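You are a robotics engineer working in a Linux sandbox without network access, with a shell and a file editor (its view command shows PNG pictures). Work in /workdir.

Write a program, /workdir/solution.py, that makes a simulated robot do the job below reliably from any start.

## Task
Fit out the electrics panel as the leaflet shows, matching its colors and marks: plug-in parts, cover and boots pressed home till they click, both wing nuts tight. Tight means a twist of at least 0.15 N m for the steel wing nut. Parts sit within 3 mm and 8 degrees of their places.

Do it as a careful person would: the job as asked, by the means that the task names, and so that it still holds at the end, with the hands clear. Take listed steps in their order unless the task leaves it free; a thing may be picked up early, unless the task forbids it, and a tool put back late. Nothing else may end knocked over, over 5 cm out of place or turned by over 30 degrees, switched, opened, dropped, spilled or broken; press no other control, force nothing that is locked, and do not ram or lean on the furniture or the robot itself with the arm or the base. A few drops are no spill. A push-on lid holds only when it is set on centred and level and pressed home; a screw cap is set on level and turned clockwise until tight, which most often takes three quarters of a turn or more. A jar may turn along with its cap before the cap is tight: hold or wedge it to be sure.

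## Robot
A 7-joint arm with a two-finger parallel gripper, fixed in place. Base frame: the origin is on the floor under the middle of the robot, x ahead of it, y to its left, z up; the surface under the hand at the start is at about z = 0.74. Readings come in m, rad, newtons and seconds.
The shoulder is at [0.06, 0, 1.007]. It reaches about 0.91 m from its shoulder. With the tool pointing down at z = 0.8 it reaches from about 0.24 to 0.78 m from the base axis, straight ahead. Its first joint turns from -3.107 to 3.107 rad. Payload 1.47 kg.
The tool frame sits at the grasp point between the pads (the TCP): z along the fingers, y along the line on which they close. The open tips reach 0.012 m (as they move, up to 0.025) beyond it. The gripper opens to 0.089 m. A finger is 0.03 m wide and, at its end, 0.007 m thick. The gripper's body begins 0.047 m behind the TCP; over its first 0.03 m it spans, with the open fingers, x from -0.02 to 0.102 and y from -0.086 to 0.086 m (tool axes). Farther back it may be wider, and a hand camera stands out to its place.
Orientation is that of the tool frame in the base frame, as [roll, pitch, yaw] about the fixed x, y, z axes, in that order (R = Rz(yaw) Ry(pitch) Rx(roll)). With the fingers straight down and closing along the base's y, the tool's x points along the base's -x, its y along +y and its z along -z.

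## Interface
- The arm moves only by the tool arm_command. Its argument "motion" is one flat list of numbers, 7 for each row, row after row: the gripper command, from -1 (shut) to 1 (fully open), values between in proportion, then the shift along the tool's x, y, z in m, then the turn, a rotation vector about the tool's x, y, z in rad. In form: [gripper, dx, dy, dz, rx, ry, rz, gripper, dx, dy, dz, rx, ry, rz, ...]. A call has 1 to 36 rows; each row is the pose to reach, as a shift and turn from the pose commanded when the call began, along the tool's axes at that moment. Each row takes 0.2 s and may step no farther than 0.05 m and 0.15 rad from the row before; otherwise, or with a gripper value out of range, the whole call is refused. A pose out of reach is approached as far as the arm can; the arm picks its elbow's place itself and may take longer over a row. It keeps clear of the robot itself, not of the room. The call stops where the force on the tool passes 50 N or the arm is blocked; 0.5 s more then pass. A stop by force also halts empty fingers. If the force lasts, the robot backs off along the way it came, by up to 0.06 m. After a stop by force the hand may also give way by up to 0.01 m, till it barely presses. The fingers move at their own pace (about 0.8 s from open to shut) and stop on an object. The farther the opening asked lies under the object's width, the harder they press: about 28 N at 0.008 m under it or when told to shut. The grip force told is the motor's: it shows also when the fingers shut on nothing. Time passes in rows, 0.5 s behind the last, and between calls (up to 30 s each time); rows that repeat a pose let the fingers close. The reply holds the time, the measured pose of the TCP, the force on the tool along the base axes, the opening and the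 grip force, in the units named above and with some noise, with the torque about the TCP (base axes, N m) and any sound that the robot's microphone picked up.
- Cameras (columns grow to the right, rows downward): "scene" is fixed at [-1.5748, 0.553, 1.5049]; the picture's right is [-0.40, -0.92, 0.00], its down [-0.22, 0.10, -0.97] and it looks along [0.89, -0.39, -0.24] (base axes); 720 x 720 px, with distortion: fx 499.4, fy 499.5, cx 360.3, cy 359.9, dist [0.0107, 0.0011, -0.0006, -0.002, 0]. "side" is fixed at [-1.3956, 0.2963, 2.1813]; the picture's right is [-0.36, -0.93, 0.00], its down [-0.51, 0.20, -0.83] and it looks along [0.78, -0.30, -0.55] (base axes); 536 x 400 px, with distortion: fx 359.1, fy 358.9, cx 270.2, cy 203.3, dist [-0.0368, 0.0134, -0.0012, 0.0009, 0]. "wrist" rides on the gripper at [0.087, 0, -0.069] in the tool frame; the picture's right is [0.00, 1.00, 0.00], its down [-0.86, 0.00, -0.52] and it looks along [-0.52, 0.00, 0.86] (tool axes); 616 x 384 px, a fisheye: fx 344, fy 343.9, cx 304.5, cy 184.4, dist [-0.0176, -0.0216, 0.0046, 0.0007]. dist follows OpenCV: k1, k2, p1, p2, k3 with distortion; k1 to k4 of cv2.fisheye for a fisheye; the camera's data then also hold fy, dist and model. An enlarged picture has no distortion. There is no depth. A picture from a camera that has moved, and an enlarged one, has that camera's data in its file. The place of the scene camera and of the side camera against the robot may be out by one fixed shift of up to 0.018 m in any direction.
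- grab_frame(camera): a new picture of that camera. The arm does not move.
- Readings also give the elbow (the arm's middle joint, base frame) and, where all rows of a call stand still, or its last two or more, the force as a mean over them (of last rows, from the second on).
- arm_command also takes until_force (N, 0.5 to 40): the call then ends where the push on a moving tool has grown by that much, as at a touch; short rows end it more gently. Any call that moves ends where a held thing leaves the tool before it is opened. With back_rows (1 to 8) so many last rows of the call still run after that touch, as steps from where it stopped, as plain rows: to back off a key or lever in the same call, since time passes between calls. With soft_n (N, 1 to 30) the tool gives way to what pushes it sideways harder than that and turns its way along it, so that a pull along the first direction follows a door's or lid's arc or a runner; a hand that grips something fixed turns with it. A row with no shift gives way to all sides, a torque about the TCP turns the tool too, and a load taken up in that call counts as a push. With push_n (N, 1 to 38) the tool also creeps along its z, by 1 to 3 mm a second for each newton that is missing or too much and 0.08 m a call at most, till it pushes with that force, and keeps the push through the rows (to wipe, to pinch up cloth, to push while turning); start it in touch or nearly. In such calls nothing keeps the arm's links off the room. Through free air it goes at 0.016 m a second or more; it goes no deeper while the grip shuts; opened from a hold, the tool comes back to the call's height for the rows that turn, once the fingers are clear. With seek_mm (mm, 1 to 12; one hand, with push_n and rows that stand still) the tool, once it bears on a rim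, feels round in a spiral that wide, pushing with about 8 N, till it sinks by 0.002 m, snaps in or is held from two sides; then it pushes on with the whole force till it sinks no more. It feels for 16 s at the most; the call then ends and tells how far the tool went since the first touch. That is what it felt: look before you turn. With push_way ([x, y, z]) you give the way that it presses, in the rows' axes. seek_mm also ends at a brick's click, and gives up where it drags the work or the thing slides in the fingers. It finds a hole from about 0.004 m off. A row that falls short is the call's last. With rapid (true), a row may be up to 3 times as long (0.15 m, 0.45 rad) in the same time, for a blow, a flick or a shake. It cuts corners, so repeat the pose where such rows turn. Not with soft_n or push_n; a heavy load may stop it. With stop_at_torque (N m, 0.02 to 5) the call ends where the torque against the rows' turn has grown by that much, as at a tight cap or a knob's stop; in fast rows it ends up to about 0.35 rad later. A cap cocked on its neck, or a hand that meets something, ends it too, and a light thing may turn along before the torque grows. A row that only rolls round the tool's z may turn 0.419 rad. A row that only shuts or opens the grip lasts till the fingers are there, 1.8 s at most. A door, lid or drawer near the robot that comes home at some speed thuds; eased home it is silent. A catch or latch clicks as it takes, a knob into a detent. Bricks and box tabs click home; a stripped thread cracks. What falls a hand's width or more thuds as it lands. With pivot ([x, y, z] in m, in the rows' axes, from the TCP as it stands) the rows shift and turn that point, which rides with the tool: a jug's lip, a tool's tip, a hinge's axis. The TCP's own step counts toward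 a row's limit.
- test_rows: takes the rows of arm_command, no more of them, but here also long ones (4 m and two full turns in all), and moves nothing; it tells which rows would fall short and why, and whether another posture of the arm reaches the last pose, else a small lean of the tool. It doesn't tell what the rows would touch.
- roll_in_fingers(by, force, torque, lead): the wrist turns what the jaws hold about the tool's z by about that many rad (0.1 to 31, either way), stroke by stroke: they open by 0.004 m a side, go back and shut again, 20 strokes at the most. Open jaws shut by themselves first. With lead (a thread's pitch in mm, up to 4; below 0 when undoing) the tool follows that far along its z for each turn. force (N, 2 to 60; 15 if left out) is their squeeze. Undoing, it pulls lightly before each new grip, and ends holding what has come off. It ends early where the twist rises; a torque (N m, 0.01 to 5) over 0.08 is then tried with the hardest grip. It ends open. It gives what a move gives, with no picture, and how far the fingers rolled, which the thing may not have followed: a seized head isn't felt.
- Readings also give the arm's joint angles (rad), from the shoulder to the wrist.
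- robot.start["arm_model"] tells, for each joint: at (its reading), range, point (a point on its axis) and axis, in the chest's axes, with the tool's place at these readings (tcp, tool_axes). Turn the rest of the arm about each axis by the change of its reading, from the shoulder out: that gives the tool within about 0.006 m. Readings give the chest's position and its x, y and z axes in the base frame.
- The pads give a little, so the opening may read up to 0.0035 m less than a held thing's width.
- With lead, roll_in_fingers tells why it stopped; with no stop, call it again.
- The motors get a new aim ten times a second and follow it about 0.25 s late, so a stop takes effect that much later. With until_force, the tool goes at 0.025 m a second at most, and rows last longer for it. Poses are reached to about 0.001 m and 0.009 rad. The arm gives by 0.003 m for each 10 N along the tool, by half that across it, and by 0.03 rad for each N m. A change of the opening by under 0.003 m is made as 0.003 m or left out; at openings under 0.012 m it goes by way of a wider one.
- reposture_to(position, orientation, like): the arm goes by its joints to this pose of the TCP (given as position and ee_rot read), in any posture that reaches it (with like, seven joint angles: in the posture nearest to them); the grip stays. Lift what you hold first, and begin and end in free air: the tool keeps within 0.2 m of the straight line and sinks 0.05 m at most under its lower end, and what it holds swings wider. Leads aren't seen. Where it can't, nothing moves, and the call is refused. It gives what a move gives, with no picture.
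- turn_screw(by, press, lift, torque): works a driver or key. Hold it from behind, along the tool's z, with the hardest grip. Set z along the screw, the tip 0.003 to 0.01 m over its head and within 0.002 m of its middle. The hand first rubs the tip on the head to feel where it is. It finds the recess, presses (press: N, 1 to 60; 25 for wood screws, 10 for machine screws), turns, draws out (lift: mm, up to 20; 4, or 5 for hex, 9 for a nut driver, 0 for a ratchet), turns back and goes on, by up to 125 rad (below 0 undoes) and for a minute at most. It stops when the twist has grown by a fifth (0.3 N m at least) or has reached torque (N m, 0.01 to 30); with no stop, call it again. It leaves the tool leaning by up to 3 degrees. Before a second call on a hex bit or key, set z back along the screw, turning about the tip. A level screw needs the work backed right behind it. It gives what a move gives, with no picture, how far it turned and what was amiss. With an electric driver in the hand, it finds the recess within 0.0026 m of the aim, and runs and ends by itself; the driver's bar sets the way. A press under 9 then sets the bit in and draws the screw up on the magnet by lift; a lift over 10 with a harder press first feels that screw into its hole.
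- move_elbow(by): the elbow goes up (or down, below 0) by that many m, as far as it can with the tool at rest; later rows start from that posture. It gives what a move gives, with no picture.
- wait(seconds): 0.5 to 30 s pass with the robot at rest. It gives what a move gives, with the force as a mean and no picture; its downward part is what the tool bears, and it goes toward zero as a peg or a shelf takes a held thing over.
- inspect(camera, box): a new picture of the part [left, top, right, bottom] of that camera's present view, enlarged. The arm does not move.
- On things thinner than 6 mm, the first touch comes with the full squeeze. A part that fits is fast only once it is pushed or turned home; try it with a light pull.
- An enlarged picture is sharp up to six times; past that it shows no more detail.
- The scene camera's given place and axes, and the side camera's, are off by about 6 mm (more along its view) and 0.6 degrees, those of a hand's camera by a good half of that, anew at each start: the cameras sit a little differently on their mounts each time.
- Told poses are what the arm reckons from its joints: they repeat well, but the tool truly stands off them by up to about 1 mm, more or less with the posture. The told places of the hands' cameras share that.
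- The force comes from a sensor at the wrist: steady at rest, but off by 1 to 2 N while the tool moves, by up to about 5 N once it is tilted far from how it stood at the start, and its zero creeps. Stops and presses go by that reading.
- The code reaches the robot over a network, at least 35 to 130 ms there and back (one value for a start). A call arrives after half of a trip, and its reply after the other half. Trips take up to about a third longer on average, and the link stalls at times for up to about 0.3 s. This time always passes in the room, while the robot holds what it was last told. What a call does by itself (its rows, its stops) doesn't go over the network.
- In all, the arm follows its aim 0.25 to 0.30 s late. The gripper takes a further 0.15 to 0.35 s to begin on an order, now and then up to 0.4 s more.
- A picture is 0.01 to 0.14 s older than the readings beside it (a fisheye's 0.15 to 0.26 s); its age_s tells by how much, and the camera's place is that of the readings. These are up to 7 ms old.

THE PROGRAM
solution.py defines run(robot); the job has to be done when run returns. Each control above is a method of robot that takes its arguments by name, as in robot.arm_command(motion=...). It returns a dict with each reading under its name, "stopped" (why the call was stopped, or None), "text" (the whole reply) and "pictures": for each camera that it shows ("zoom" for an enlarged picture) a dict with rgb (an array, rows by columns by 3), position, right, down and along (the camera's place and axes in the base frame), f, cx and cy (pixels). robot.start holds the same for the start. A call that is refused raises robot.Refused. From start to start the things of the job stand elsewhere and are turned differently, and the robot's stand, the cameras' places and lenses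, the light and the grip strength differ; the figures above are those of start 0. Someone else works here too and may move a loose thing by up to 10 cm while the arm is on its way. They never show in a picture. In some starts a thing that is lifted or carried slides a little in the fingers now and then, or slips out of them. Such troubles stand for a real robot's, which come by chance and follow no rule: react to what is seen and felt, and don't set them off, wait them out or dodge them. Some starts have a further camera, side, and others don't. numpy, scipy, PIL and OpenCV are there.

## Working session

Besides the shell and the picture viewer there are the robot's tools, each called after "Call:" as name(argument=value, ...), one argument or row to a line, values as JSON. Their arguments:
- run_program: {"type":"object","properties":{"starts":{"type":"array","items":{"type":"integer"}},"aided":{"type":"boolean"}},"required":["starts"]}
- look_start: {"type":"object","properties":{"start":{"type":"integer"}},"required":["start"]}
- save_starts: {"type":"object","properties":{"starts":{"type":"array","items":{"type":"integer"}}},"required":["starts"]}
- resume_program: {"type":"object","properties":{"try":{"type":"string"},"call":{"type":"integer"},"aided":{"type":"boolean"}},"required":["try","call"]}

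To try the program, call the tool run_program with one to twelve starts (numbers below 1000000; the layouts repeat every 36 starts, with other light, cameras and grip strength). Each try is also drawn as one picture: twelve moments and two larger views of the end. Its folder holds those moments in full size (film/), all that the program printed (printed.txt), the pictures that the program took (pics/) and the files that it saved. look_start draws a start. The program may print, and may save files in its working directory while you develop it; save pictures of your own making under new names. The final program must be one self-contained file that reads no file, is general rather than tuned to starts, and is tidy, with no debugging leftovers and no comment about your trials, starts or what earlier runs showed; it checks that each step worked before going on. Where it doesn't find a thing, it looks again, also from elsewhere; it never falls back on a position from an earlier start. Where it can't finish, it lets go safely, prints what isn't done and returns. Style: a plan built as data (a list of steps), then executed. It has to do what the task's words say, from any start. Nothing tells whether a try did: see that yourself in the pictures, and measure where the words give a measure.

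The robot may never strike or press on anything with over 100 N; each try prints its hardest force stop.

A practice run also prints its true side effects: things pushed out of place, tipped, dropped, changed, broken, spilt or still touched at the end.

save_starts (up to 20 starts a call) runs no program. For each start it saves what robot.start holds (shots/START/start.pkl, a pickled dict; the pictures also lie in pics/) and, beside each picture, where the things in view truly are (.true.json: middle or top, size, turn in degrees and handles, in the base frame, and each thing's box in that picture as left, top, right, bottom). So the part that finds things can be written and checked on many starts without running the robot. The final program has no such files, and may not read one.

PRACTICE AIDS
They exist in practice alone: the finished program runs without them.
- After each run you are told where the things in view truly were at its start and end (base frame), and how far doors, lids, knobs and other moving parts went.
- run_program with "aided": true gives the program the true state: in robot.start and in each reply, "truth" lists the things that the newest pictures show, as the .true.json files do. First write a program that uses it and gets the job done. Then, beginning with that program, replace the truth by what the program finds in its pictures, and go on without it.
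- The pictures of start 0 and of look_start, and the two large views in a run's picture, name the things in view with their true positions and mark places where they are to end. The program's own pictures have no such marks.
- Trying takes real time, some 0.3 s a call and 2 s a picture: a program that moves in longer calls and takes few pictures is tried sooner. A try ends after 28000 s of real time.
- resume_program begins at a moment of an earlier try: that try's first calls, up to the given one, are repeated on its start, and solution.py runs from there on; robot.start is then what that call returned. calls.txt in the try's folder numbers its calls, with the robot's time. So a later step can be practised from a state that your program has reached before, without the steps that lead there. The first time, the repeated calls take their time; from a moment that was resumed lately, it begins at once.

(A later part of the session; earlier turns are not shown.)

```bash
cd /workdir; cat src/50_bench.py
```

```text
# ---------------------------------------------------------------- what is where

SURE, LIKELY = 0.42, 0.35


class Thing:
    def __init__(self, name, pose=None):
        self.name, self.kind, self.pose = name, KINDS[name], pose
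        self.shape, self.fixed, self.handled = self.kind.shape, False, False
        self.last, self.haunts = None, []

    def lose(self):
        if self.pose is not None:
            self.last, self.haunts, self.pose = self.pose, [self.middle()], None

    def middle(self):
        return carry(self.pose, self.shape.middle)


class Bench:
    """The things on the table, and the looking that keeps track of them."""

    def __init__(self, arm):
        self.arm, self.tint = arm, None
        self.panel = Thing('panel')
        self.panel.fixed = True
        self.things = [self.panel]

    def known(self, *without):
        return [thing for thing in self.things if thing.pose is not None and thing not in without]

    def named(self, name):
        return next(thing for thing in self.things if thing.name == name)

    def others(self, *without):
        return [(thing.shape, thing.pose) for thing in self.known(*without)]

    def table(self):
        return TABLE if self.panel.pose is None else self.panel.pose[2, 3]

    def obstacles(self, *without):
        top = (np.array([[0, 0, self.table() - 100]]), np.eye(3)[None], np.array([[2000, 2000, 100]]))
        return joined([top, self.clutter(*without)]) if self.known(*without) else top

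    def clutter(self, *without):
        return joined([moved(thing.shape.cases, thing.pose, 0.0 if thing.fixed else 1.5) for thing in self.known(*without)])

    def view(self, points, margin):
        arm = self.arm
        picture = arm.picture(points, margin)
        return View(picture, arm.mount, [(hand_shape(round(arm.gap)), arm.pose)], self.tint)

    def face(self, point, distance, side, tilt):
        """Brings the camera to look at a point from one side, or from as near to that as the arm can."""
        obstacles = self.obstacles()
        tries = [(turn, tip) for turn in (0, 25, -25, 50, -50, 90, -90, 150) for tip in (0, -15, 15, -30, 30, -45, -60, -80)]
        for turn, tip in sorted(tries, key=lambda t: abs(t[0]) * (0.3 + np.sin(tilt)) + abs(t[1]) * 1.5):
            towards, slant = side + turn * DEG, tilt + tip * DEG
            T = hand_pose((0, 0, 0), towards, 20 * DEG - slant)
            T[:3, 3] = point + distance * (level(towards) * np.sin(slant) + Z * np.cos(slant)) - carry(T, LENS[:3, 3])
            if abs(slant) > 56 * DEG or clearance(moved(hand_boxes(89), T), obstacles, horizon=16)[0] < 15:
                continue
            if self.arm.chain.solve(T) is not None:
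                try:
                    return self.arm.travel(T, obstacles)
                except Trouble:
                    continue
        raise Trouble('the camera cannot get there')

    def find_panel(self):
        kind = self.panel.kind
        for angle in (20, 60, -25, 105, -70):
            point = 520 * level(angle * DEG) + TABLE * Z
            self.face(point, 560, angle * DEG, 0)
            view = self.view(point, 300)
            rough = [T for _, spot, _ in blobs(KINDS['ignition unit'], view, TABLE + DECK, 3)
                     for T in sweep(kind, view, spot - DECK * Z, 110)[:2]]
            rated = [(rating(kind, T, [view]), T) for T in (settle(kind, T, [view]) for T in rough)]
            if rated and max(merit for merit, _ in rated) > 0.45:
                T = max(rated, key=lambda item: item[0])[1]
                self.panel.pose = frame(level(heading(T[:3, 0])), Z, T[:3, 3])
                return
        raise Trouble('the panel is nowhere to be seen')

    def calibrate(self):
        """Measures the panel's place and the camera's seat from four sides."""
        arm, views, fingers = self.arm, [], []
        centre, ahead = carry(self.panel.pose, (0, 0, 15)), heading(self.panel.pose[:3, 0])
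        for side, tilt in ((115, 38), (0, 0), (0, 35), (-115, 38)):
            self.face(centre, 380, ahead + side * DEG, tilt * DEG)
            views.append(self.view(centre, 140))
        self.face(carry(self.panel.pose, (60, -330, 0)), 300, ahead, 0)
        for gap in (24, 70):
            arm.grip(gap)
            view = self.view(carry(arm.pose, (0, 0, 5)), gap / 2 + 18)
            view.cover = []
            fingers.append((view, hand_shape(round(arm.gap, 1)), arm.pose, None))
        self.measure(views, fingers)

    def measure(self, views, fingers):
        kind, mount, T = self.panel.kind, self.arm.mount, self.panel.pose
        for _ in range(2):
            shown = [fit(PANEL, align(kind, T, view, 28), [view], (8, 8, 8, 2, 2, 2), (5, 4, 3, 2, 1.5, 1)) for view in views]
            sightings = [(view, PANEL, None, inverse(view.pose) @ pose) for view, pose in zip(views, shown)]
            mount, T = fit_mount(sightings, mount, T, (40, 10, 3))
        mount, T = fit_mount([(view, PANEL, None, None) for view in views] + fingers, mount, T, (3, 2, 1.5, 1, 0.7, 0.5))
        if min(rating(kind, T, [view]) for view in views) < 0.55:
            raise Trouble('the panel could not be measured')
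        self.arm.mount, self.panel.pose = mount, T

    def floor(self, thing, point):
        """The height of what a thing would lie on at a point."""
        if thing.shape.radius > 60 and not thing.handled:
            rest = self.named('rest').pose
            on_rest = rest is None or np.linalg.norm(carry(rest, (-30, 0, 0))[:2] - point[:2]) < 50
            return self.table() + RIB * (on_rest and thing.name in ('pad', 'bar'))
        bearers = [other for other in self.known(thing) if other.fixed or other.name in ('rest', 'rack', 'cradle')]
        centres, axes, halves = joined([moved(other.shape.cases, other.pose) for other in bearers])
        local = np.einsum('kij,ki->kj', axes, np.c_[point[:2] - centres[:, :2], np.zeros(len(centres))])
        tops = centres[:, 2] + (np.abs(axes[:, 2]) * halves).sum(1)
        return tops[(np.abs(local) < halves).all(1)].max(initial=self.table())

    def landing(self, thing, eye, point):
        """Where the line of sight to a point first meets a thing lying on what is there."""
        rise = point[2] - self.floor(thing, np.zeros(3))
        for height in np.arange(105, 0, -3) if thing.handled else ():
            spot = point + (eye - point) * height / (eye - point)[2]
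            if self.floor(thing, spot) + rise > spot[2]:
                return spot
        return point

    def grounded(self, thing):
        """A thing's pose, set level and exactly on what it lies on if its measured one is near to that."""
        T, middle, up = thing.pose, thing.middle(), thing.pose[2, :3]
        flat = unit(up * (np.abs(up) == np.abs(up).max()))
        flat = unit(up * (1, 1, 0)) if thing.kind.rolls and not flat[2] else flat
        if flat @ up > np.cos(9 * DEG):
            T = shift(middle) @ spin(cross(T[:3, :3] @ flat, Z)) @ shift(-middle) @ T
        standing = thing.kind.firm and T[2, 2] > 0.98
        sunk = self.floor(thing, middle) - (T[2, 3] if standing else carry(T, thing.shape.hull)[:, 2].min())
        return shift(sunk * Z) @ T if -4 < sunk < (3 if thing.handled else 8) else T

    def guess(self, thing, view, views, point, reach):
        """The likeliest pose in which a thing may lie near a point, with its rating."""
        others = self.others(thing)
        point = np.r_[point[:2], self.floor(thing, point)]
        views = [v for v in views if v.holds(v.project(point), -thing.shape.radius * v.scale(point) / 2)]
        rough = sweep(thing.kind, view, point, reach, others)[:3]
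        poses = [settle(thing.kind, T, views, others, 5.0 if len(views) > 1 else 0.5) for T in rough]
        return max(((rating(thing.kind, T, views, others), T) for T in poses), key=lambda guess: guess[0])

    def candidates(self, thing, views, count):
        """Rated poses of a thing at those places, on the panel and off it, where the views show most of its paint."""
        kind, places = thing.kind, {True: [], False: []}
        top = self.floor(thing, np.zeros(3)) + carry(kind.rests[0], kind.shape.hull)[:, 2].max() * 0.8
        masks = [(other.shape, other.pose) for other in self.known(thing, self.panel) if other.name != 'rest'
                 and (not thing.handled or other.kind.paint == kind.paint or other.shape.radius < 20)]
        masks += [] if thing.handled else [(SOCKET_ROW, self.panel.pose)]
        spots = [(merit * (1 - np.abs(view.project(point) / view.rgb.shape[0] - 0.5).max() ** 4 * 8), point, bare, view)
                 for view in views for merit, point, bare in blobs(kind, view, top, 20, masks)]
        for _, point, bare, view in sorted(spots, key=lambda spot: -spot[0]):
            x, y, _ = carry(inverse(self.panel.pose), point)
            inside = bool(abs(x) < 108 and abs(y - 3) < 162)
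            near = any(np.linalg.norm(point - other) < 0.8 * kind.shape.radius for other, _ in places[inside])
            if (inside or bare > 0.2) and not near:
                places[inside].append((point, view))
        return [self.guess(thing, view, views, self.landing(thing, view.eye, point), 0.6 * kind.shape.radius)
                for point, view in places[True][:count] + places[False][:count]]

    def take_stock(self, things, views):
        """Finds things in the views, one sort after the other."""
        for name in dict.fromkeys(thing.name for thing in things):
            wanted = [thing for thing in things if thing.name == name]
            found = self.candidates(wanted[0], views, 2 if wanted[0].shape.radius > 30 else 4 + len(wanted))
            for merit, T in sorted(found, key=lambda guess: -guess[0]):
                if wanted and merit > 0.25 and not self.clashes(wanted[0], T):
                    wanted.pop().pose = T

    def clashes(self, thing, T):
        """Whether a thing at this pose would lie deep inside another."""
        core, depth = moved(thing.shape.cases, T), max(4.5, thing.shape.radius / 4)
        return any(clearance(core, moved(other.shape.cases, other.pose))[0] < -depth for other in self.known(thing))

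    def overlook(self):
        """Pictures of the whole table from above."""
        views = []
        for k, y in enumerate((-440, -220, 0, 220, 440)):
            for x in (-120, 130)[::1 if k % 2 else -1]:
                point = carry(self.panel.pose, (x, y, 0))
                self.face(point, 520, heading(point), 0)
                views.append(self.view(point, 165))
                views[-1].discount(PANEL, self.panel.pose)
        return views

    def survey(self, names):
        views, things = self.overlook(), [Thing(name) for name in names]
        self.tint = np.median([view.tint for view in views], axis=0)
        for view in views:
            view.tint = self.tint
        self.things = [self.panel, Thing('leaflet', find_leaflet(self.panel.pose, views)), Thing('rest'), *things]
        self.take_stock(things, views)
        pad, bar = self.named('pad').pose, self.named('bar').pose
        if pad is None or bar is None:
            raise Trouble('the pad and the bar are not to be seen')
        side = np.sign(pad[:3, 1] @ (pad - bar)[:3, 3])
        self.named('rest').pose = frame(level(heading(side * pad[:3, 1])), Z, np.r_[pad[:2, 3], self.table()])

    def examine(self, thing):
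        """Looks at a thing closely from two sides, measures its pose and rates it."""
        kind, middle, others = thing.kind, thing.middle(), self.others(thing)
        lying = abs(thing.pose[2, 2]) < 0.7
        side, views = heading(thing.pose[:3, 2] if lying else middle), []
        turn = 100 * DEG * np.sign(np.sin(heading(middle) - side) + 1e-9)
        for towards in (side, side + turn):
            self.face(middle, 190 + 1.5 * kind.shape.radius, towards, 32 * DEG)
            views.append(self.view(middle, kind.shape.radius + 10))
        pose = fit(kind.shape, thing.pose, views, (6, 6, 6, 10, 10, 10), (6, 4, 3, 2, 1), others)
        starts = [(T, (3, 3, 3, 8, 8, 8), 0.0) for T in kind.lookalikes(pose)]
        if len(kind.rests) == 1:
            flat = frame(level(heading(pose[:3, 0])), Z, pose[:3, 3])
            starts += [(T, (3, 3, 3, 0.1, 0.1, 8), 0.05) for T in kind.lookalikes(flat)]
        poses = [(fit(kind.shape, T, views, slack, (3, 2, 1.4, 1, 0.6, 0.4), others), bonus) for T, slack, bonus in starts]
        merit, thing.pose = max(((rating(kind, T, views, others) + bonus, T) for T, bonus in poses), key=lambda item: item[0])
        thing.pose = self.grounded(thing)
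        return merit

    def search(self, thing, point):
        """Looks for a thing round a point."""
        views = []
        for turn in (-70, 70):
            self.face(point, 450, heading(point) + turn * DEG, 14 * DEG)
            views.append(self.view(point, 135 + thing.shape.radius))
            views[-1].discount(PANEL, self.panel.pose)
        nearby = self.guess(thing, views[0], views, point, thing.shape.radius)
        return self.try_out(thing, [nearby] + self.candidates(thing, views, 4))

    def try_out(self, thing, candidates):
        """Looks closely at the likeliest candidates until one is the thing."""
        likely = [guess for guess in candidates if guess[0] > 0.25 and not self.clashes(thing, guess[1])]
        for _, thing.pose in sorted(likely, key=lambda guess: -guess[0])[:3]:
            if self.examine(thing) > SURE:
                return True
        thing.pose = None
        return False

    def locate(self, thing):
        """Makes sure of where a thing lies: where it was, near there, or anywhere on the table."""
        thing.lose()
        thing.pose = thing.last
        if thing.pose is not None and self.examine(thing) > (LIKELY if thing.handled else SURE):
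            return
        thing.pose = None
        if any(self.search(thing, np.r_[point[:2], self.floor(thing, point)]) for point in thing.haunts):
            return
        if not self.try_out(thing, self.candidates(thing, self.overlook(), 8)):
            raise Trouble(f'the {thing.name} is nowhere to be seen')
```

```bash
cd /workdir; cat src/55_planner.py src/60_hands.py
```

```text
# ---------------------------------------------------------------- choosing grips

PLAY, RELEASE, HOVER = 4.5, 3.5, 35.0


@functools.lru_cache(maxsize=64)
def jaw_boxes(width, play):
    """The room that the hand takes while it shuts on a part or lets go of it."""
    return joined([hand_boxes(width), hand_boxes(width + 2 * play)])


def way_up(T):
    """The way up that keeps within the plane of the pads."""
    return unit(Z - T[2, 1] * T[:3, 1])


class Spot:
    """A pose of a part, and how well the hand gets at it there with each grip."""

    def __init__(self, chain, kind, pose, obstacles, play, anchor):
        self.chain, self.pose, self.obstacles, self.play, self.anchor = chain, pose, obstacles, play, anchor
        self.grips, costs, axes = kind.grips
        upward = pose[2, :3] @ axes
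        lean, roll = np.arccos(np.clip(-upward[:, 2], -1, 1)) / DEG, np.arcsin(np.clip(abs(upward[:, 1]), 0, 1)) / DEG
        sight = np.arcsin(upward @ unit((87, 0, -90))) / DEG
        self.effort = costs / 2 + (lean / 55) ** 2 + (roll / 18) ** 2 + (np.maximum(30 - sight, 0) / 22) ** 2
        self.effort[(lean > 76) | (roll > 28) | (sight < 8)] = np.inf
        self.tightness = functools.lru_cache(maxsize=None)(self._tightness)
        self.reaches = functools.lru_cache(maxsize=None)(self._reaches)

    def _tightness(self, index):
        grip = self.grips[index]
        T = self.pose @ grip.base
        room = clearance(moved(jaw_boxes(grip.width, self.play), T), self.obstacles, grip.shifts[0] @ T[:3, :3].T)
        return np.where(room > 0.4, 1 / (np.abs(room) + 0.5) - 0.22, np.inf)

    def _reaches(self, index, offset):
        T = self.pose @ self.grips[index].base @ shift(self.grips[index].shifts[0][offset])
        posture = self.chain.solve(T)
        return posture is not None and self.chain.solve(shift(1.5 * HOVER * way_up(T)) @ T, posture) is not None


Move = collections.namedtuple('Move', 'cost hold width spot')
NO_MOVE = Move(np.inf, None, None, None)


def link(start, ends, bound=np.inf):
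    """The best hold that serves both where a part lies and at one of the spots where it is wanted."""
    best = NO_MOVE._replace(cost=bound)
    efforts = np.array([start.effort + end.effort for end in ends])
    for which, index in zip(*np.unravel_index(np.argsort(efforts, axis=None), efforts.shape)):
        if efforts[which, index] >= best.cost:
            break
        grip, end = start.grips[index], ends[which]
        shifts, poorness = grip.shifts
        if not len(shifts) or np.isinf(end.tightness(index)).all():
            continue
        costs = efforts[which, index] + poorness + start.tightness(index) + end.tightness(index)
        offset = costs.argmin()
        if costs[offset] < best.cost and start.reaches(index, offset) and end.reaches(index, offset):
            best = Move(costs[offset], grip.base @ shift(shifts[offset]), grip.width, end)
    return best if best.spot else NO_MOVE


class Planner:
    """Finds the next move of a part toward its place, by way of halts where one grip won't do."""

    def __init__(self, bench):
        self.bench = bench

    def spots(self, thing, poses, play=PLAY, anchor=None):
        obstacles = self.bench.obstacles(thing)
        return [Spot(self.bench.arm.chain, thing.kind, T, obstacles, play, anchor) for T in poses]

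    def seats(self, thing, pose, anchor):
        """The spots at which a part is let go in its seat; some parts need their firm grip there."""
        kind = thing.kind
        spots = self.spots(thing, kind.twins(pose)[:8], RELEASE, anchor)
        for spot in spots if kind.firm else ():
            spot.effort[[grip.width != kind.firm or grip.turn != 0 for grip in spot.grips]] = np.inf
        return spots

    def vacant(self, thing, T, *without):
        """Whether nothing is in the way of a part at this pose."""
        boxes = moved(thing.shape.cases, T)
        return all(clearance(boxes, moved(other.shape.cases, other.pose), horizon=9)[0] > (-0.6 if other.fixed else 8)
                   for other in self.bench.known(thing, *without))

    def laid(self, thing, places, anchor=None, rests=None):
        """Spots at which a part lies steadily at these places."""
        kind = thing.kind
        poses = [place @ T for place in places for rest in rests or kind.rests[:kind.steady] for T in kind.twins(rest)[:2]]
        return self.spots(thing, [T for T in poses if self.vacant(thing, T)], anchor=anchor)

    def tops(self, names, turns=12):
        """Places on top of fitted parts."""
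        return [other.pose @ shift(other.shape.hull[:, 2].max() * Z) @ spin(2 * np.pi * k / turns * Z)
                for other in self.bench.known() if other.fixed and other.name in names for k in range(turns)]

    def corners(self):
        """Places where a fuse lies across a corner, so that the fingers can reach below it."""
        blocks = [(self.bench.panel.pose @ shift(-62, -59.5, DECK), 27.7, 117)]
        blocks += [(place, 49, 77) for place in self.tops(['ignition unit'], 1)]
        return [T @ shift(x, y, 0) @ spin(heading(np.sign([-y, x])) * Z) @ shift(0, 9.4, 0)
                for T, length, width in blocks for x, y in rectangle(0, 0, length, width)]

    def clearings(self, thing, count=3):
        """Places on the table with the most room round them."""
        bench = self.bench
        points = [carry(bench.panel.pose, (x, y, 0)) for x in range(-140, 141, 20) for y in range(-420, 421, 20)]
        points = np.array([point for point in points if 330 < np.hypot(*point[:2]) < 660])
        probe = (np.array([[0, 0, 50.0]]), np.eye(3)[None], np.array([[1, 1, 48.0]]))
        room, places = clearance(probe, bench.clutter(thing), points, horizon=200.0), []
        for _ in range(count):
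            point = points[room.argmax()]
            places += [shift(point) @ spin(k * 30 * DEG * Z) for k in range(12)]
            room[np.linalg.norm(points - point, axis=1) < 120] = 0
        return places

    def perches(self, thing):
        """Raised spots at which a small part can be taken with a leaning hand."""
        if thing.name.endswith('fuse'):
            places = self.corners()
        else:
            places = self.tops(['relay', 'ignition unit'] if thing.name == 'wing nut' else ['ignition unit'])
        return self.laid(thing, places if thing.shape.radius < 35 else [], self.bench.panel)

    def floors(self, thing):
        return self.laid(thing, self.clearings(thing))

    def stands(self, thing):
        """Spots at which a part stands upright, ready for its firm grip."""
        if thing.name == 'wing nut':
            return self.laid(thing, self.tops(['relay', 'ignition unit']), self.bench.panel, UPRIGHT)[::2]
        rack = self.bench.named('rack')
        poses = [T for k in range(6) for T in thing.kind.twins(rack.pose @ shift(0, 30 * (k - 2.5), RACK_TOP))]
        return self.spots(thing, [T for T in poses if self.vacant(thing, T, rack)], anchor=rack)

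    def toward(self, thing, start, goals):
        """The move to one of the goals, or to a halt from which the next move gets there."""
        best = link(start, goals)
        cost = best.cost
        for halts in (self.perches, self.floors) if cost > 4.5 else ():
            rough = [((start.effort + halt.effort).min() + min((halt.effort + goal.effort).min() for goal in goals), halt)
                     for halt in halts(thing)]
            for least, halt in sorted(rough, key=lambda item: item[0]):
                if least + 2 >= cost:
                    break
                first = link(start, [halt], cost - 2)
                total = 2 + first.cost + (link(halt, goals, cost - 2 - first.cost).cost if first.spot else 0)
                if total < cost:
                    best, cost = first, total
            if best.spot:
                break
        return best

    def next_move(self, thing, goals):
        start, = self.spots(thing, [thing.pose])
        move = link(start, goals) if thing.kind.firm else self.toward(thing, start, goals)
        if thing.kind.firm and not move.spot:
            onward = [(link(stand, goals).cost, stand) for stand in self.stands(thing)]
            for cost, stand in onward:
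                stand.effort += cost - min(cost for cost, _ in onward) if cost < np.inf else cost
            move = self.toward(thing, start, [stand for _, stand in onward]) if onward else move
        if not move.spot:
            move = link(start, self.floors(thing))
        if not move.spot:
            raise Trouble(f'there is no way to grip the {thing.name}')
        return move


# ---------------------------------------------------------------- handling

MOST_PUSH = 45.0
PROBES = [(0, 0), (1.3, 0), (-1.3, 0), (0, 1.3), (0, -1.3), (2.4, 0.8), (-2.4, -0.8), (2.4, -0.8), (-2.4, 0.8)]


def raised(T, height):
    return shift(height * Z) @ T


class Hands:
    """Takes parts, puts them down and presses them home."""

    def __init__(self, bench, planner):
        self.bench, self.planner, self.arm = bench, planner, bench.arm
        self.load = self.seating = self.width = self.posture = None

    def take(self, thing, move):
        """Grips a part and lifts it."""
        arm, bench = self.arm, self.bench
        goal = thing.pose @ move.hold
        up = way_up(goal)
        arm.grip(move.width + 2 * PLAY)
        arm.travel(shift(HOVER * up) @ goal, bench.obstacles())
        view, others = bench.view(thing.middle(), thing.shape.radius + 6), bench.others(thing)
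        poses = [fit(thing.shape, T, [view], (2, 2, 0.05, 0.2, 0.2, 3), (3, 2, 1, 0.6, 0.4), others)
                 for T in (thing.pose, align(thing.kind, thing.pose, view, 5, others))]
        merit, pose = max(((rating(thing.kind, T, [view], others), T) for T in poses), key=lambda item: item[0])
        if merit < 0.28:
            thing.lose()
            raise Trouble(f'the {thing.name} is not where it was')
        thing.pose, goal = pose, pose @ move.hold
        arm.line(shift((HOVER - 8) * up) @ goal)
        if arm.touch(goal, 6, step=5) > 2.5:
            raise Trouble(f'something is in the way of the fingers at the {thing.name}')
        arm.grip(move.width - 10)
        self.load, self.width, self.posture = thing, move.width, arm.aim
        self.seating = self.centred(inverse(arm.pose) @ pose, move.hold)
        thing.lose()
        thing.handled = True
        arm.line(shift(HOVER * up) @ arm.aim, step=12)
        self.feel()

    @staticmethod
    def centred(seating, hold):
        """A part's pose in the hand once the jaws have squared it up."""
        off = seating @ hold
        return shift(off[:3, 3] * (1, 0, 1)) @ spin(rotvec(off)[1] * Y) @ inverse(hold)

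    def holding(self):
        return max(self.width - 4, 1.2) < self.arm.gap < self.width + 2

    def feel(self):
        if not self.holding():
            raise Trouble(f'the {self.load.name} is not in the fingers')

    def sight(self, view, others):
        """Measures the held part anew: it sits as it was gripped, unless the view clearly shows that it has slid."""
        arm, kind = self.arm, KINDS.get(f'squeezed {self.load.name}', self.load.kind)
        pose, jaws = arm.pose @ self.seating, arm.pose[:3, 1]
        middle = carry(pose, kind.shape.middle)
        for shape, T in others:
            if np.linalg.norm(carry(T, shape.middle) - middle) < shape.radius + 120:
                view.discount(shape, T, [(kind.shape, pose), *[other for other in others if other[1] is not T]])
        across = unit(cross(jaws, middle - view.eye))
        axes = frame(across, cross(across, jaws))[:3, :3]
        poses = [fit(kind.shape, pose, [view], (0.5, 0.3, 0.03, 0.4, 0.15, 0.4), (1.5, 1, 0.6, 0.4, 0.3), others, axes)]
        for slide, turn in itertools.product((-6, -3, 0, 3, 6), (-12, 0, 12)):
            start = shift(middle + slide * across) @ spin(turn * DEG * jaws) @ shift(-middle) @ pose
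            poses.append(fit(kind.shape, start, [view], (3, 0.3, 2, 0.4, 8, 0.4), (2.5, 1.6, 1, 0.6, 0.4, 0.3), others, axes))
        merits = np.array([rating(kind, T, [view], others, 0.2) for T in poses])
        merits[0] *= 1.4
        if merits.max() < 0.15:
            raise Trouble(f'the {self.load.name} cannot be made out in the fingers')
        self.seating = inverse(arm.pose) @ poses[merits.argmax()]

    def carry_to(self, target):
        self.arm.travel(target @ inverse(self.seating), self.bench.obstacles(), [moved(self.load.shape.cases, self.seating)])
        self.feel()

    def bring(self, target, height, anchor):
        """Carries the part to above a pose, measures it and what it is to go on, and gives the pose as seen from there."""
        arm, bench, thing = self.arm, self.bench, self.load
        self.carry_to(raised(target, height))
        site = carry(target, thing.shape.middle)
        views = [bench.view([site + height * Z, site], thing.shape.radius + 4)]
        if self.width != thing.kind.firm:
            self.sight(views[0], bench.others())
        if anchor is None:
            return target
        views.append(bench.view(site, 70))
        others = bench.others(anchor) + [(thing.shape, arm.pose @ self.seating)]
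        seen = fit(anchor.shape, anchor.pose, views, (1, 1, 0.08, 0.05, 0.05, 0.15), (2, 1.4, 1, 0.6, 0.4, 0.3), others)
        if rating(anchor.kind, seen, views, others) < 0.25 and not anchor.fixed:
            anchor.lose()
            raise Trouble(f'the {anchor.name} is not where it was')
        return seen @ inverse(anchor.pose) @ target

    def lower(self, target, start, end, force):
        """Lowers the part from one height above a pose toward another; tells at which height it met resistance."""
        self.arm.line(raised(target, start) @ inverse(self.seating))
        height = end + self.arm.touch(raised(target, end) @ inverse(self.seating), force, 1.0 + force / 6)
        self.feel()
        return height

    def enter(self, seat, anchor, depth, inside, end, force):
        """Leads the part into a seat that begins `depth` above home, feeling round till it is below `inside`."""
        seen, self.arm.sounds = self.bring(seat, depth + 9, anchor), []
        camera = spin(heading(self.arm.camera()[:3, 3] - seen[:3, 3]) * Z)
        for x, y in PROBES:
            height = self.lower(shift(carry(camera, (x, y, 0))) @ seen, depth + 3, end, force)
            if height < inside:
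                return seen
            self.arm.line(raised(self.arm.aim, depth + 7 - height))
        raise Trouble(f'the {self.load.name} does not go in')

    def release(self, play):
        arm, thing = self.arm, self.load
        thing.pose, self.load = arm.pose @ self.seating, None
        arm.grip(self.width + 2 * play)
        arm.line(shift(HOVER * way_up(arm.aim)) @ arm.aim, step=12)

    def lay(self, spot):
        """Puts the part down at a halt."""
        thing = self.load
        if spot.anchor is not None and spot.anchor.name == 'rack':
            self.enter(spot.pose, spot.anchor, 6.6, 3.5, -1.5, 3)
        elif self.lower(self.bring(spot.pose, 14, spot.anchor), 4, -2, 3) > 3:
            raise Trouble(f'something is in the way of the {thing.name}')
        self.release(PLAY)
        thing.pose = spot.pose

    def press(self, thing, seat):
        """Presses on the top of a part with shut fingers; tells whether it clicked or lies at home."""
        arm, bench = self.arm, self.bench
        top, obstacles = carry(seat, thing.shape.hull[:, 2].max() * Z), bench.obstacles(thing)
        goals = [hand_pose(top + fingertip(2) * Z, heading(seat[:3, 0]) + k * np.pi / 2, lean * DEG)
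                 for lean in (0, 10, -10) for k in range(4)]
        goal = next((T for T in goals if clearance(moved(hand_boxes(2), T), obstacles)[0] > 2
                     and arm.chain.solve(raised(T, HOVER)) is not None), None)
        if goal is None:
            raise Trouble(f'there is no way to press the {thing.name}')
        arm.grip(0)
        arm.travel(raised(goal, 24), bench.obstacles())
        arm.line(raised(goal, 16))
        if not -2 < arm.touch(raised(goal, -3), 4) - 3 < 10:
            raise Trouble(f'the {thing.name} does not stand in its seat')
        clicked = arm.push(goal[2, 3] - 2.5, MOST_PUSH)
        arm.line(raised(goal, HOVER))
        return clicked

    def recover(self):
        """Gets the hand empty and clear of things."""
        arm, thing = self.arm, self.load
        arm.aim = arm.pose
        if thing is not None and thing.fixed:
            return self.release(RELEASE)
        if thing is not None:
            thing.haunts.insert(0, arm.pose[:3, 3])
        if arm.pose[2, 3] < self.bench.table() + 170:
            arm.line(shift(HOVER * way_up(arm.aim)) @ arm.aim, step=12)
        if thing is not None and arm.gripping():
            self.set_aside()
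        self.load = None

    def set_aside(self):
        """Puts down whatever is in the fingers, where there is room."""
        arm, thing = self.arm, self.load
        for place in self.planner.clearings(thing):
            pose = spin(heading(place[:3, 0]) * Z) @ self.posture @ self.seating
            hull = carry(pose, thing.shape.hull)
            target = shift(place[:3, 3] - np.r_[hull[:, :2].mean(0), hull[:, 2].min()]) @ pose
            hand = raised(target, 25) @ inverse(self.seating)
            if arm.chain.solve(hand) is not None and clearance(moved(hand_boxes(89), hand), self.bench.obstacles())[0] > 3:
                try:
                    arm.travel(hand, self.bench.obstacles(), [moved(thing.shape.cases, self.seating, 5.0)])
                except Trouble:
                    continue
                break
        if arm.gripping():
            arm.touch(raised(arm.aim, self.bench.table() - arm.aim[2, 3]), 4, step=3)
        self.width = arm.gap
        self.release(PLAY)
        thing.lose()
```

```bash
cd /workdir; cat src/65_wrench.py src/70_plan.py xr.py mk.py
```

```text
PITCH, WRIST_END = 1 / (2 * np.pi), 2.6
NUT_HOLD = frame(X, -Z, (0, 0, 11 + fingertip(2.9)))


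class Wrench:
    """Turns a wing nut that the fingers hold by its wings."""

    def __init__(self, hands):
        self.hands, self.arm = hands, hands.arm

    def wound_back(self, poses, hold):
        """That pose of the nut at which the wrist has most room to go clockwise."""
        postures = [self.arm.chain.solve(T @ hold) for T in poses]
        return poses[np.argmin([np.inf if q is None else q[6] for q in postures])]

    def grasp(self, nut):
        """Takes hold of a nut that is on its rod."""
        arm, hands = self.arm, self.hands
        goal = self.wound_back(nut.kind.twins(nut.pose), NUT_HOLD) @ NUT_HOLD
        arm.grip(16)
        arm.travel(raised(goal, HOVER), hands.bench.obstacles())
        arm.line(raised(goal, 12))
        if arm.touch(goal, 6, step=4) > 2.5:
            raise Trouble('something is in the way of the fingers at the wing nut')
        arm.grip(0)
        hands.load, hands.width, hands.seating = nut, nut.kind.firm, inverse(NUT_HOLD)
        hands.feel()

    def room(self):
        """How far the wrist may still turn, after a new grip if it is near its end."""
        arm, hands = self.arm, self.hands
        if arm.joints[6] > WRIST_END - 0.8:
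            axis = ((arm.aim + arm.pose) / 2 @ hands.seating)[:2, 3]
            arm.grip(46)
            arm.line(frame(arm.aim[:3, 0], -Z, np.r_[axis, (arm.aim @ hands.seating)[2, 3]] + NUT_HOLD[:3, 3]))
            hands.seating = inverse(NUT_HOLD)
            if not arm.twist(-np.pi, 0, 0.35, 0.4):
                raise Trouble('the open fingers have caught on something')
            arm.grip(0)
            hands.feel()
        return WRIST_END - arm.joints[6]

    def start(self):
        """Turns the nut that rests on its rod until a light pull shows that the thread has taken it."""
        arm = self.arm
        start, angle = raised(arm.aim, -1.5), WRIST_END - arm.joints[6]
        for _ in range(3):
            arm.rest()
            zero = arm.force[2]
            arm.line(start)
            if not arm.twist(angle, PITCH * angle, 0.25, 0.25):
                raise Trouble('the wing nut binds on its rod')
            arm.line(raised(arm.aim, 3.2), rest=3)
            self.hands.feel()
            if arm.force[2] - zero < -2:
                return arm.line(raised(arm.aim, -1.7))
            arm.line(raised(arm.aim, 3))
            arm.twist(-angle, 0, 0.3, 0.25)
        raise Trouble('the wing nut does not take its thread')

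    def run_down(self, height):
        """Spins the nut down its rod to a height."""
        angle = ((self.arm.aim @ self.hands.seating)[2, 3] - height) / PITCH
        while angle > 0.1:
            stroke = min(angle, self.room())
            if not self.arm.twist(stroke, PITCH * stroke, 0.26, 0.25):
                return
            angle -= stroke

    def tighten(self, torque):
        """Turns the nut slowly until, at rest, it bears this twist."""
        arm = self.arm
        for _ in range(16):
            stroke = self.room()
            arm.rest()
            if arm.torque[2] < torque / 2 and arm.twist(stroke, PITCH * stroke, 0.07, torque / 2):
                continue
            for _ in range(8):
                arm.line(arm.aim @ spin(0.05 * Z), rest=2)
                if arm.torque[2] > torque:
                    return
        raise Trouble('the wing nut does not come tight')


# ---------------------------------------------------------------- the job

# A part's seat is given in the frame of what it goes on. It meets that `depth` above home, has surely
# entered below `inside`, and is let go no higher than `proud`.
Fit = collections.namedtuple('Fit', 'part on seat depth inside proud finish')
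# A nut is turned until it bears the torque, then undone by an angle.
Tighten = collections.namedtuple('Tighten', 'part on seat torque undo')

FUSES = ('green', 'red', 'yellow', 'beige', 'blue', 'white')
FAR_ROD, NEAR_ROD = (70, 95, 103), (-70, 95, 103)
PLAN = [
    Fit('ignition unit', 'panel', (58, -59, DECK), 8, 7.5, 3, 'press'),
    *[Fit('relay', 'panel', (-6, 11 - 45 * k, DECK), 11, 9, 4, 'press') for k in range(3)],
    Fit('flasher', 'panel', (-6, -124, DECK), 11, 9, 4, 'press'),
    *[Fit(f'{colour} fuse', 'panel', (-62, -12 - 19 * k, DECK), 6.6, 8, 0, 'push') for k, colour in enumerate(FUSES)],
    Fit('cover', 'panel', (-62, -59.5, 17), 21, 7, 1, 'press'),
    Fit('pad', 'panel', (0, 95, 6), 15.5, 10, 7, 'set'),
    Fit('battery', 'panel', (0, 95, 12), 9.5, 4, -1, 'set'),
    Fit('bar', 'panel', (0, 95, 97), 14, 4, 0, 'set'),
    # One nut alone would tip the bar, so both are run down first and then tightened in turn.
    Fit('wing nut', 'panel', FAR_ROD, 8, 7.2, 0, 'screw'),
    Fit('wing nut', 'panel', NEAR_ROD, 8, 7.2, 0, 'screw'),
    Tighten('wing nut', 'panel', NEAR_ROD, 0.3, 1.5),
    *[Tighten('wing nut', 'panel', rod, 0.35, 0) for rod in (FAR_ROD, NEAR_ROD, FAR_ROD)],
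    Fit('red boot', 'battery', (38, -18.8, 85), 8, 9, 0, 'push'),
    Fit('black boot', 'battery', (-38, -18.8, 85), 8, 9, 0, 'push'),
]
SEARCH_ORDER = ['pad', 'rack', 'battery', 'bar', 'ignition unit', 'cover', 'flasher', 'cradle', *['relay'] * 3,
                'red boot', 'black boot', *[f'{colour} fuse' for colour in FUSES], *['wing nut'] * 2]
TRIES, HOPS = 8, 6


class Job:
    def __init__(self, robot):
        self.arm = Arm(robot)
        self.bench = Bench(self.arm)
        self.planner = Planner(self.bench)
        self.hands = Hands(self.bench, self.planner)
        self.wrench = Wrench(self.hands)

    def persist(self, action, *arguments):
        """Does something, beginning anew with an empty hand each time it goes wrong."""
        for _ in range(TRIES):
            try:
                return action(*arguments)
            except Trouble as trouble:
                print(f'trying again: {trouble}')
                self.hands.recover()
        raise Trouble(f'it went wrong {TRIES} times')

    def prepare(self):
        self.bench.find_panel()
        self.bench.calibrate()
        self.bench.survey(SEARCH_ORDER)

    def seat(self, step):
        return self.bench.named(step.on).pose @ shift(step.seat)

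    def height(self, thing, step):
        """How high a part stands in its seat, or infinity if it is not in it."""
        offset = inverse(self.seat(step)) @ thing.pose
        turned = 0 if step.finish == 'screw' else min(np.linalg.norm(rotvec(T)) for T in thing.kind.twins(offset))
        square = np.hypot(*offset[:2, 3]) < 2.6 and offset[2, 2] > np.cos(8 * DEG) and turned < 9 * DEG
        return offset[2, 3] if square else np.inf

    def fetch(self, thing, step):
        """Gets a part into the hand, with a grip that serves to fit it; gives the seat that goes with this grip."""
        bench, planner, hands = self.bench, self.planner, self.hands
        for _ in range(HOPS):
            goals = planner.seats(thing, raised(self.seat(step), step.proud), bench.named(step.on))
            move = planner.next_move(thing, goals)
            hands.take(thing, move)
            if move.spot in goals:
                return raised(move.spot.pose, -step.proud)
            hands.lay(move.spot)
            bench.locate(thing)
        raise Trouble(f'the {thing.name} does not come into the right grip')

    def insert(self, thing, step):
        """Leads a part into its seat and keeps hold of it; gives the seat as seen from there."""
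        seat = self.fetch(thing, step)
        if step.finish == 'screw':
            seat = self.wrench.wound_back([seat @ spin(k * 15 * DEG * Z) for k in range(24)], inverse(self.hands.seating))
        return self.hands.enter(seat, self.bench.named(step.on), step.depth, step.inside, step.proud, 8)

    def fit(self, thing, step):
        bench, hands, arm = self.bench, self.hands, self.arm
        if thing.fixed:
            return
        if thing.name.endswith('fuse'):
            bench.locate(bench.named('rack'))
        bench.locate(thing)
        seat, arm.sounds = self.seat(step), []
        if self.height(thing, step) > (2.5 if step.finish == 'set' else min(step.inside, step.depth)):
            seat = self.insert(thing, step)
        elif step.finish == 'screw':
            self.wrench.grasp(thing)
        if step.finish == 'screw':
            self.wrench.start()
            thing.fixed = True
            self.wrench.run_down(seat[2, 3] + 1.2)
            return hands.release(RELEASE)
        if hands.load and step.finish == 'push':
            arm.push(arm.pose[2, 3] - 3.5, MOST_PUSH)
        if hands.load:
            hands.release(RELEASE)
        thing.pose = seat
        if step.finish == 'set':
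            home = bench.examine(thing) > SURE and abs(self.height(thing, step)) < 2.5
        else:
            home = arm.clicked() or hands.press(thing, seat)
        if not home:
            raise Trouble(f'the {thing.name} is not home')
        thing.fixed = True

    def tighten(self, step):
        nut = min((thing for thing in self.bench.known() if thing.name == step.part),
                  key=lambda thing: apart(thing.pose, self.seat(step))[0])
        self.wrench.grasp(nut)
        self.wrench.tighten(step.torque)
        if step.undo:
            self.arm.twist(-step.undo, -PITCH * step.undo, 0.2, 2.0)
        self.hands.release(RELEASE)

    def do(self, step):
        if isinstance(step, Tighten):
            return self.persist(self.tighten, step)
        thing = next(thing for thing in self.bench.things if thing.name == step.part and not thing.fixed)
        self.persist(self.fit, thing, step)
# dev harness: logging, overlays, snapshots
import pickle,time,base64,traceback,sys,resource
np.set_printoptions(precision=2,suppress=True,linewidth=200)
class Dev:
    calls=0; views=[]; n=0; job=None; t0=0; lines=[]; all={}
def log(*a):
    with open('log.txt','a') as f: f.write(' '.join(map(str,a))+'\n')
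def show(T): return 'p%s r%s'%(T[:3,3].round(1),(Rotation.from_matrix(T[:3,:3]).as_euler('xyz')/DEG).round(1))
def local(T):
    P=Dev.job.bench.panel.pose
    return T if P is None else inverse(P)@T
def desc(T): return 'L%d%s'%(round(np.arccos(np.clip(-T[2,2],-1,1))/DEG),'u' if T[2,0]>0.02 else 'd' if T[2,0]<-0.02 else '')+(' R%d'%(np.arcsin(T[2,1])/DEG) if abs(T[2,1])>0.05 else '')
class Proxy:
    def __init__(s,robot,start): s.r=robot; s.Refused=robot.Refused; s.start=start
    def __getattr__(s,n):
        def f(**k):
            try: o=getattr(s.r,n)(**k)
            except s.Refused as e:
                log('   REFUSED',n,e,Dev.job.arm.joints.round(2),np.round(k.get('like',0),2)); raise
            Dev.calls+=1
            if n=='inspect':
                Dev.truth=o.get('truth')
                for t in Dev.truth or (): Dev.all[t['name'],tuple(t['centre'])]=t
            if n!='inspect' and (n!='wait' or 'heard' in o['text']) and Dev.job:
                p=carry(local(np.eye(4)),np.array(o['position'])*1000); kk={a:b for a,b in k.items() if a not in('motion','position','orientation','like')}
                snd=' '.join(l for l in o['text'].split('\n') if l.startswith('heard'))
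                log('   #%d t%.0f %s%s %s p%s F%s M%s g%.1f %s %s'%(Dev.calls,o['t'],n[:3],len(k.get('motion',()))//7 or '',kk or '',p.round(1),np.round(o['ft_force'],1),np.round(o['torque'],2),o['finger_gap']*1000,str(o['stopped'] or '').replace('the force on the tool changed by as much as was asked','FORCE').split('; the commanded')[0][:140],snd))
                with open('text.txt','a') as g: g.write('# %d %s\n'%(Dev.calls,o['text']))
            return o
        return f
_rating=rating
def rating(kind,T,views,others=(),play=0.8):
    m=_rating(kind,T,views,others,play)
    for v in views:
        fits=v.__dict__.setdefault('fits',{})
        if m>=fits.get(id(kind),(-1,))[0]: fits[id(kind)]=(m,kind,T,others)
    return m
_view=Bench.view
def view(self,points,margin):
    flush(True); v=_view(self,points,margin); v.no=Dev.calls; v.tool=self.arm.pose; v.gap=self.arm.gap; Dev.views.append(v); return v
Bench.view=view
def flush(dead=False):
    names={id(k):n for n,k in KINDS.items()}; keep=[]
    for v in Dev.views:
        if dead and sys.getrefcount(v)>3: keep.append(v); continue
        im=np.ascontiguousarray(v.rgb.astype(np.uint8)[:,:,::-1]); tx=[]
        for m,kind,T,others in getattr(v,'fits',{}).values():
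            p,px,n,o=v.edges(kind.shape,T,others); tx.append('%s %.2f'%(names[id(kind)][:9],m))
            for q,k in zip(px,o): cv2.circle(im,tuple(np.round(q*8).astype(int)),8,(255,0,255) if k else (0,255,0),-1,cv2.LINE_AA,3)
        im=im[::-1,::-1].copy(); cv2.putText(im,'; '.join(tx[:3]),(3,im.shape[0]-8),0,0.6,(0,255,255),2)
        cv2.imwrite('v%04d.jpg'%v.no,im,[cv2.IMWRITE_JPEG_QUALITY,90])
        pickle.dump(dict(rgb=v.rgb.astype(np.uint8),position=v.told[:3,3]/1000,right=v.told[:3,0],down=v.told[:3,1],along=v.told[:3,2],f=v.focal,cx=v.centre[0],cy=v.centre[1],tool=v.tool,gap=v.gap,fits=[(m,names[id(k)],T) for m,k,T,o in getattr(v,'fits',{}).values()]),open('v%04d.pkl'%v.no,'wb'))
    Dev.views=keep
def brief(x):
    if isinstance(x,Thing): return x.name+(' '+show(local(x.pose)) if x.pose is not None else '')
    if isinstance(x,Move): return 'move %.1f w%.0f -> %s %s'%(x.cost,x.width,desc(x.spot.pose@x.hold),show(local(x.spot.pose))) if x.spot else 'NO MOVE'
    if isinstance(x,np.ndarray) and x.shape==(4,4): return show(local(x))
    if isinstance(x,(Fit,Tighten)): return x.part
    if isinstance(x,Spot): return 'spot'
    if isinstance(x,tuple): return '('+', '.join(map(brief,x))+')'
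    if isinstance(x,list): return '[%d]'%len(x)
    if isinstance(x,(float,np.floating)): return '%.2f'%x
    return str(x)[:60]
NAMES={'battery pad':'pad','small battery':'battery','hold-down bar':'bar','steel wing nut':'wing nut','red terminal boot':'red boot','black terminal boot':'black boot','fuse cover':'cover','pad rest':'rest','unit rest':'cradle','fuse strip':'rack'}
def true(thing,T):
    m=carry(T,thing.shape.middle); c=[t for t in getattr(Dev,'truth',None) or () if NAMES.get(t['name'],t['name'])==thing.name]
    if not c: return ''
    t=min(c,key=lambda t:np.linalg.norm(np.array(t['centre'])*1000-m)); return 'TRUE%s tilt%s'%((np.array(t['centre'])*1000-m).round(1),t['tilt'])
def trace(cls,names):
    for n in names.split():
        if not hasattr(cls,n): continue
        def w(self,*a,_f=getattr(cls,n),_n=n,**k):
            before=[x.name if isinstance(x,Thing) else '' for x in a[:1]]; h=Dev.job.hands; s0=h.seating; t=time.process_time()
            try: o=_f(self,*a,**k)
            except Trouble as e:
                log(_n,'TROUBLE',e); raise
            ex=''
            if _n=='examine': ex=show(local(a[0].pose))
            if _n=='take': ex='pick '+desc(Dev.job.arm.pose)
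            if _n=='bring': c=a[0]; ex='in-hand change '+show(shift(carry(h.seating,h.load.shape.middle)-carry(s0,h.load.shape.middle))@spin(rotvec(h.seating@inverse(s0))))
            if _n=='bring': ex+=' '+true(h.load,Dev.job.arm.pose@h.seating)
            if _n=='examine': ex+=' '+true(a[0],a[0].pose)
            log('%s(%s) -> %s %s cpu%.1f'%(_n,', '.join(before),brief(o),ex,time.process_time()-t))
            if _n in('take','bring'): snapshot(_n)
            return o
        setattr(cls,n,w)
trace(Bench,'examine search'); trace(Planner,'next_move'); trace(Hands,'take bring lower press recover'); trace(Wrench,'start tighten')
def snapshot(tag=''):
    j=Dev.job; a=j.arm; h=j.hands; flush()
    st={k:v for k,v in a.robot.start.items() if k!='pictures' and k!='truth'}
    st['pictures']={'wrist':dict(a.lens,rgb=None)}
    pickle.dump(dict(start=st,mount=a.mount,opening=a.opening,aim=a.aim,tint=j.bench.tint,things=[(t.name,t.pose,t.fixed) for t in j.bench.things],calls=Dev.calls,
        hands=(j.bench.things.index(h.load) if h.load else None,h.seating,h.width),posture=h.posture,truth=Dev.all,handled=[t.handled for t in j.bench.things]),open('state%d.pkl'%Dev.calls,'wb'))
    if tag not in('take','bring'): log('=== snapshot',Dev.calls,tag,'t %.0f real %.0f cpu %.0f MB %.0f'%(a.reply['t'],time.time()-Dev.t0,time.process_time(),resource.getrusage(0).ru_maxrss/1e3))
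def begin(robot):
    Dev.t0=time.time()
    if not STATE:
        Dev.job=Job(Proxy(robot,robot.start)); return Dev.job
    S=pickle.loads(base64.b64decode(STATE)); S['start']['pictures']['wrist']['rgb']=np.zeros((384,616,3),np.uint8)
    j=Dev.job=Job(Proxy(robot,S['start'])); a=j.arm; b=j.bench; Dev.calls=S['calls']
    a.read(robot.start); a.aim=S.get('aim',a.pose); a.mount,a.opening,b.tint=S['mount'],S['opening'],S['tint']
    b.things=[]
    for n,T,f in S['things']:
        t=Thing(n,T); t.fixed=t.handled=f; b.things.append(t)
    for t,f in zip(b.things,S.get('handled',())): t.handled=f
    b.panel=b.things[0]; k,j.hands.seating,j.hands.width=S['hands']; j.hands.load=None if k is None else b.things[k]; j.hands.posture=S.get('posture')
    return j
def run(robot):
    j=begin(robot)
    try: script(j)
    except Exception: log(traceback.format_exc())
    try: snapshot('end')
    except Exception: log(traceback.format_exc())
TRIES=4
def steps(j,ks):
    for k in ks:
        try: j.do(PLAN[k])
        except Trouble as e: log('STEP FAILED',k,PLAN[k].part,e); return
        snapshot('after step %d %s'%(k,PLAN[k].part))
def prep(j):
    j.persist(j.prepare); snapshot('prepared'); Dev.truth=list(Dev.all.values()); log('    mount',show(j.arm.mount),show(j.bench.panel.pose))
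    for t in j.bench.things: log('   ',brief(t),true(t,t.pose) if t.pose is not None else 'MISSING')
def whole(j):
    prep(j)
    steps(j,range(len(PLAN)))
def print(*a): log('PRINT',*a)
# mk.py "script body" [state.pkl]
import glob,sys,base64,textwrap
s=''.join(open(f).read() for f in sorted(glob.glob('/workdir/src/[0-9]*.py')))
st=base64.b64encode(open(sys.argv[2],'rb').read()).decode() if len(sys.argv)>2 else ''
body=open(sys.argv[1]).read() if sys.argv[1].endswith('.py') else sys.argv[1]
s+='\n\nSTATE=%r\n'%st+open('/workdir/xr.py').read()+'def script(j):\n    a,b,h=j.arm,j.bench,j.hands\n'+textwrap.indent(body,'    ')+'\n'
open('/workdir/solution.py','w').write(s); compile(s,'solution.py','exec')
```

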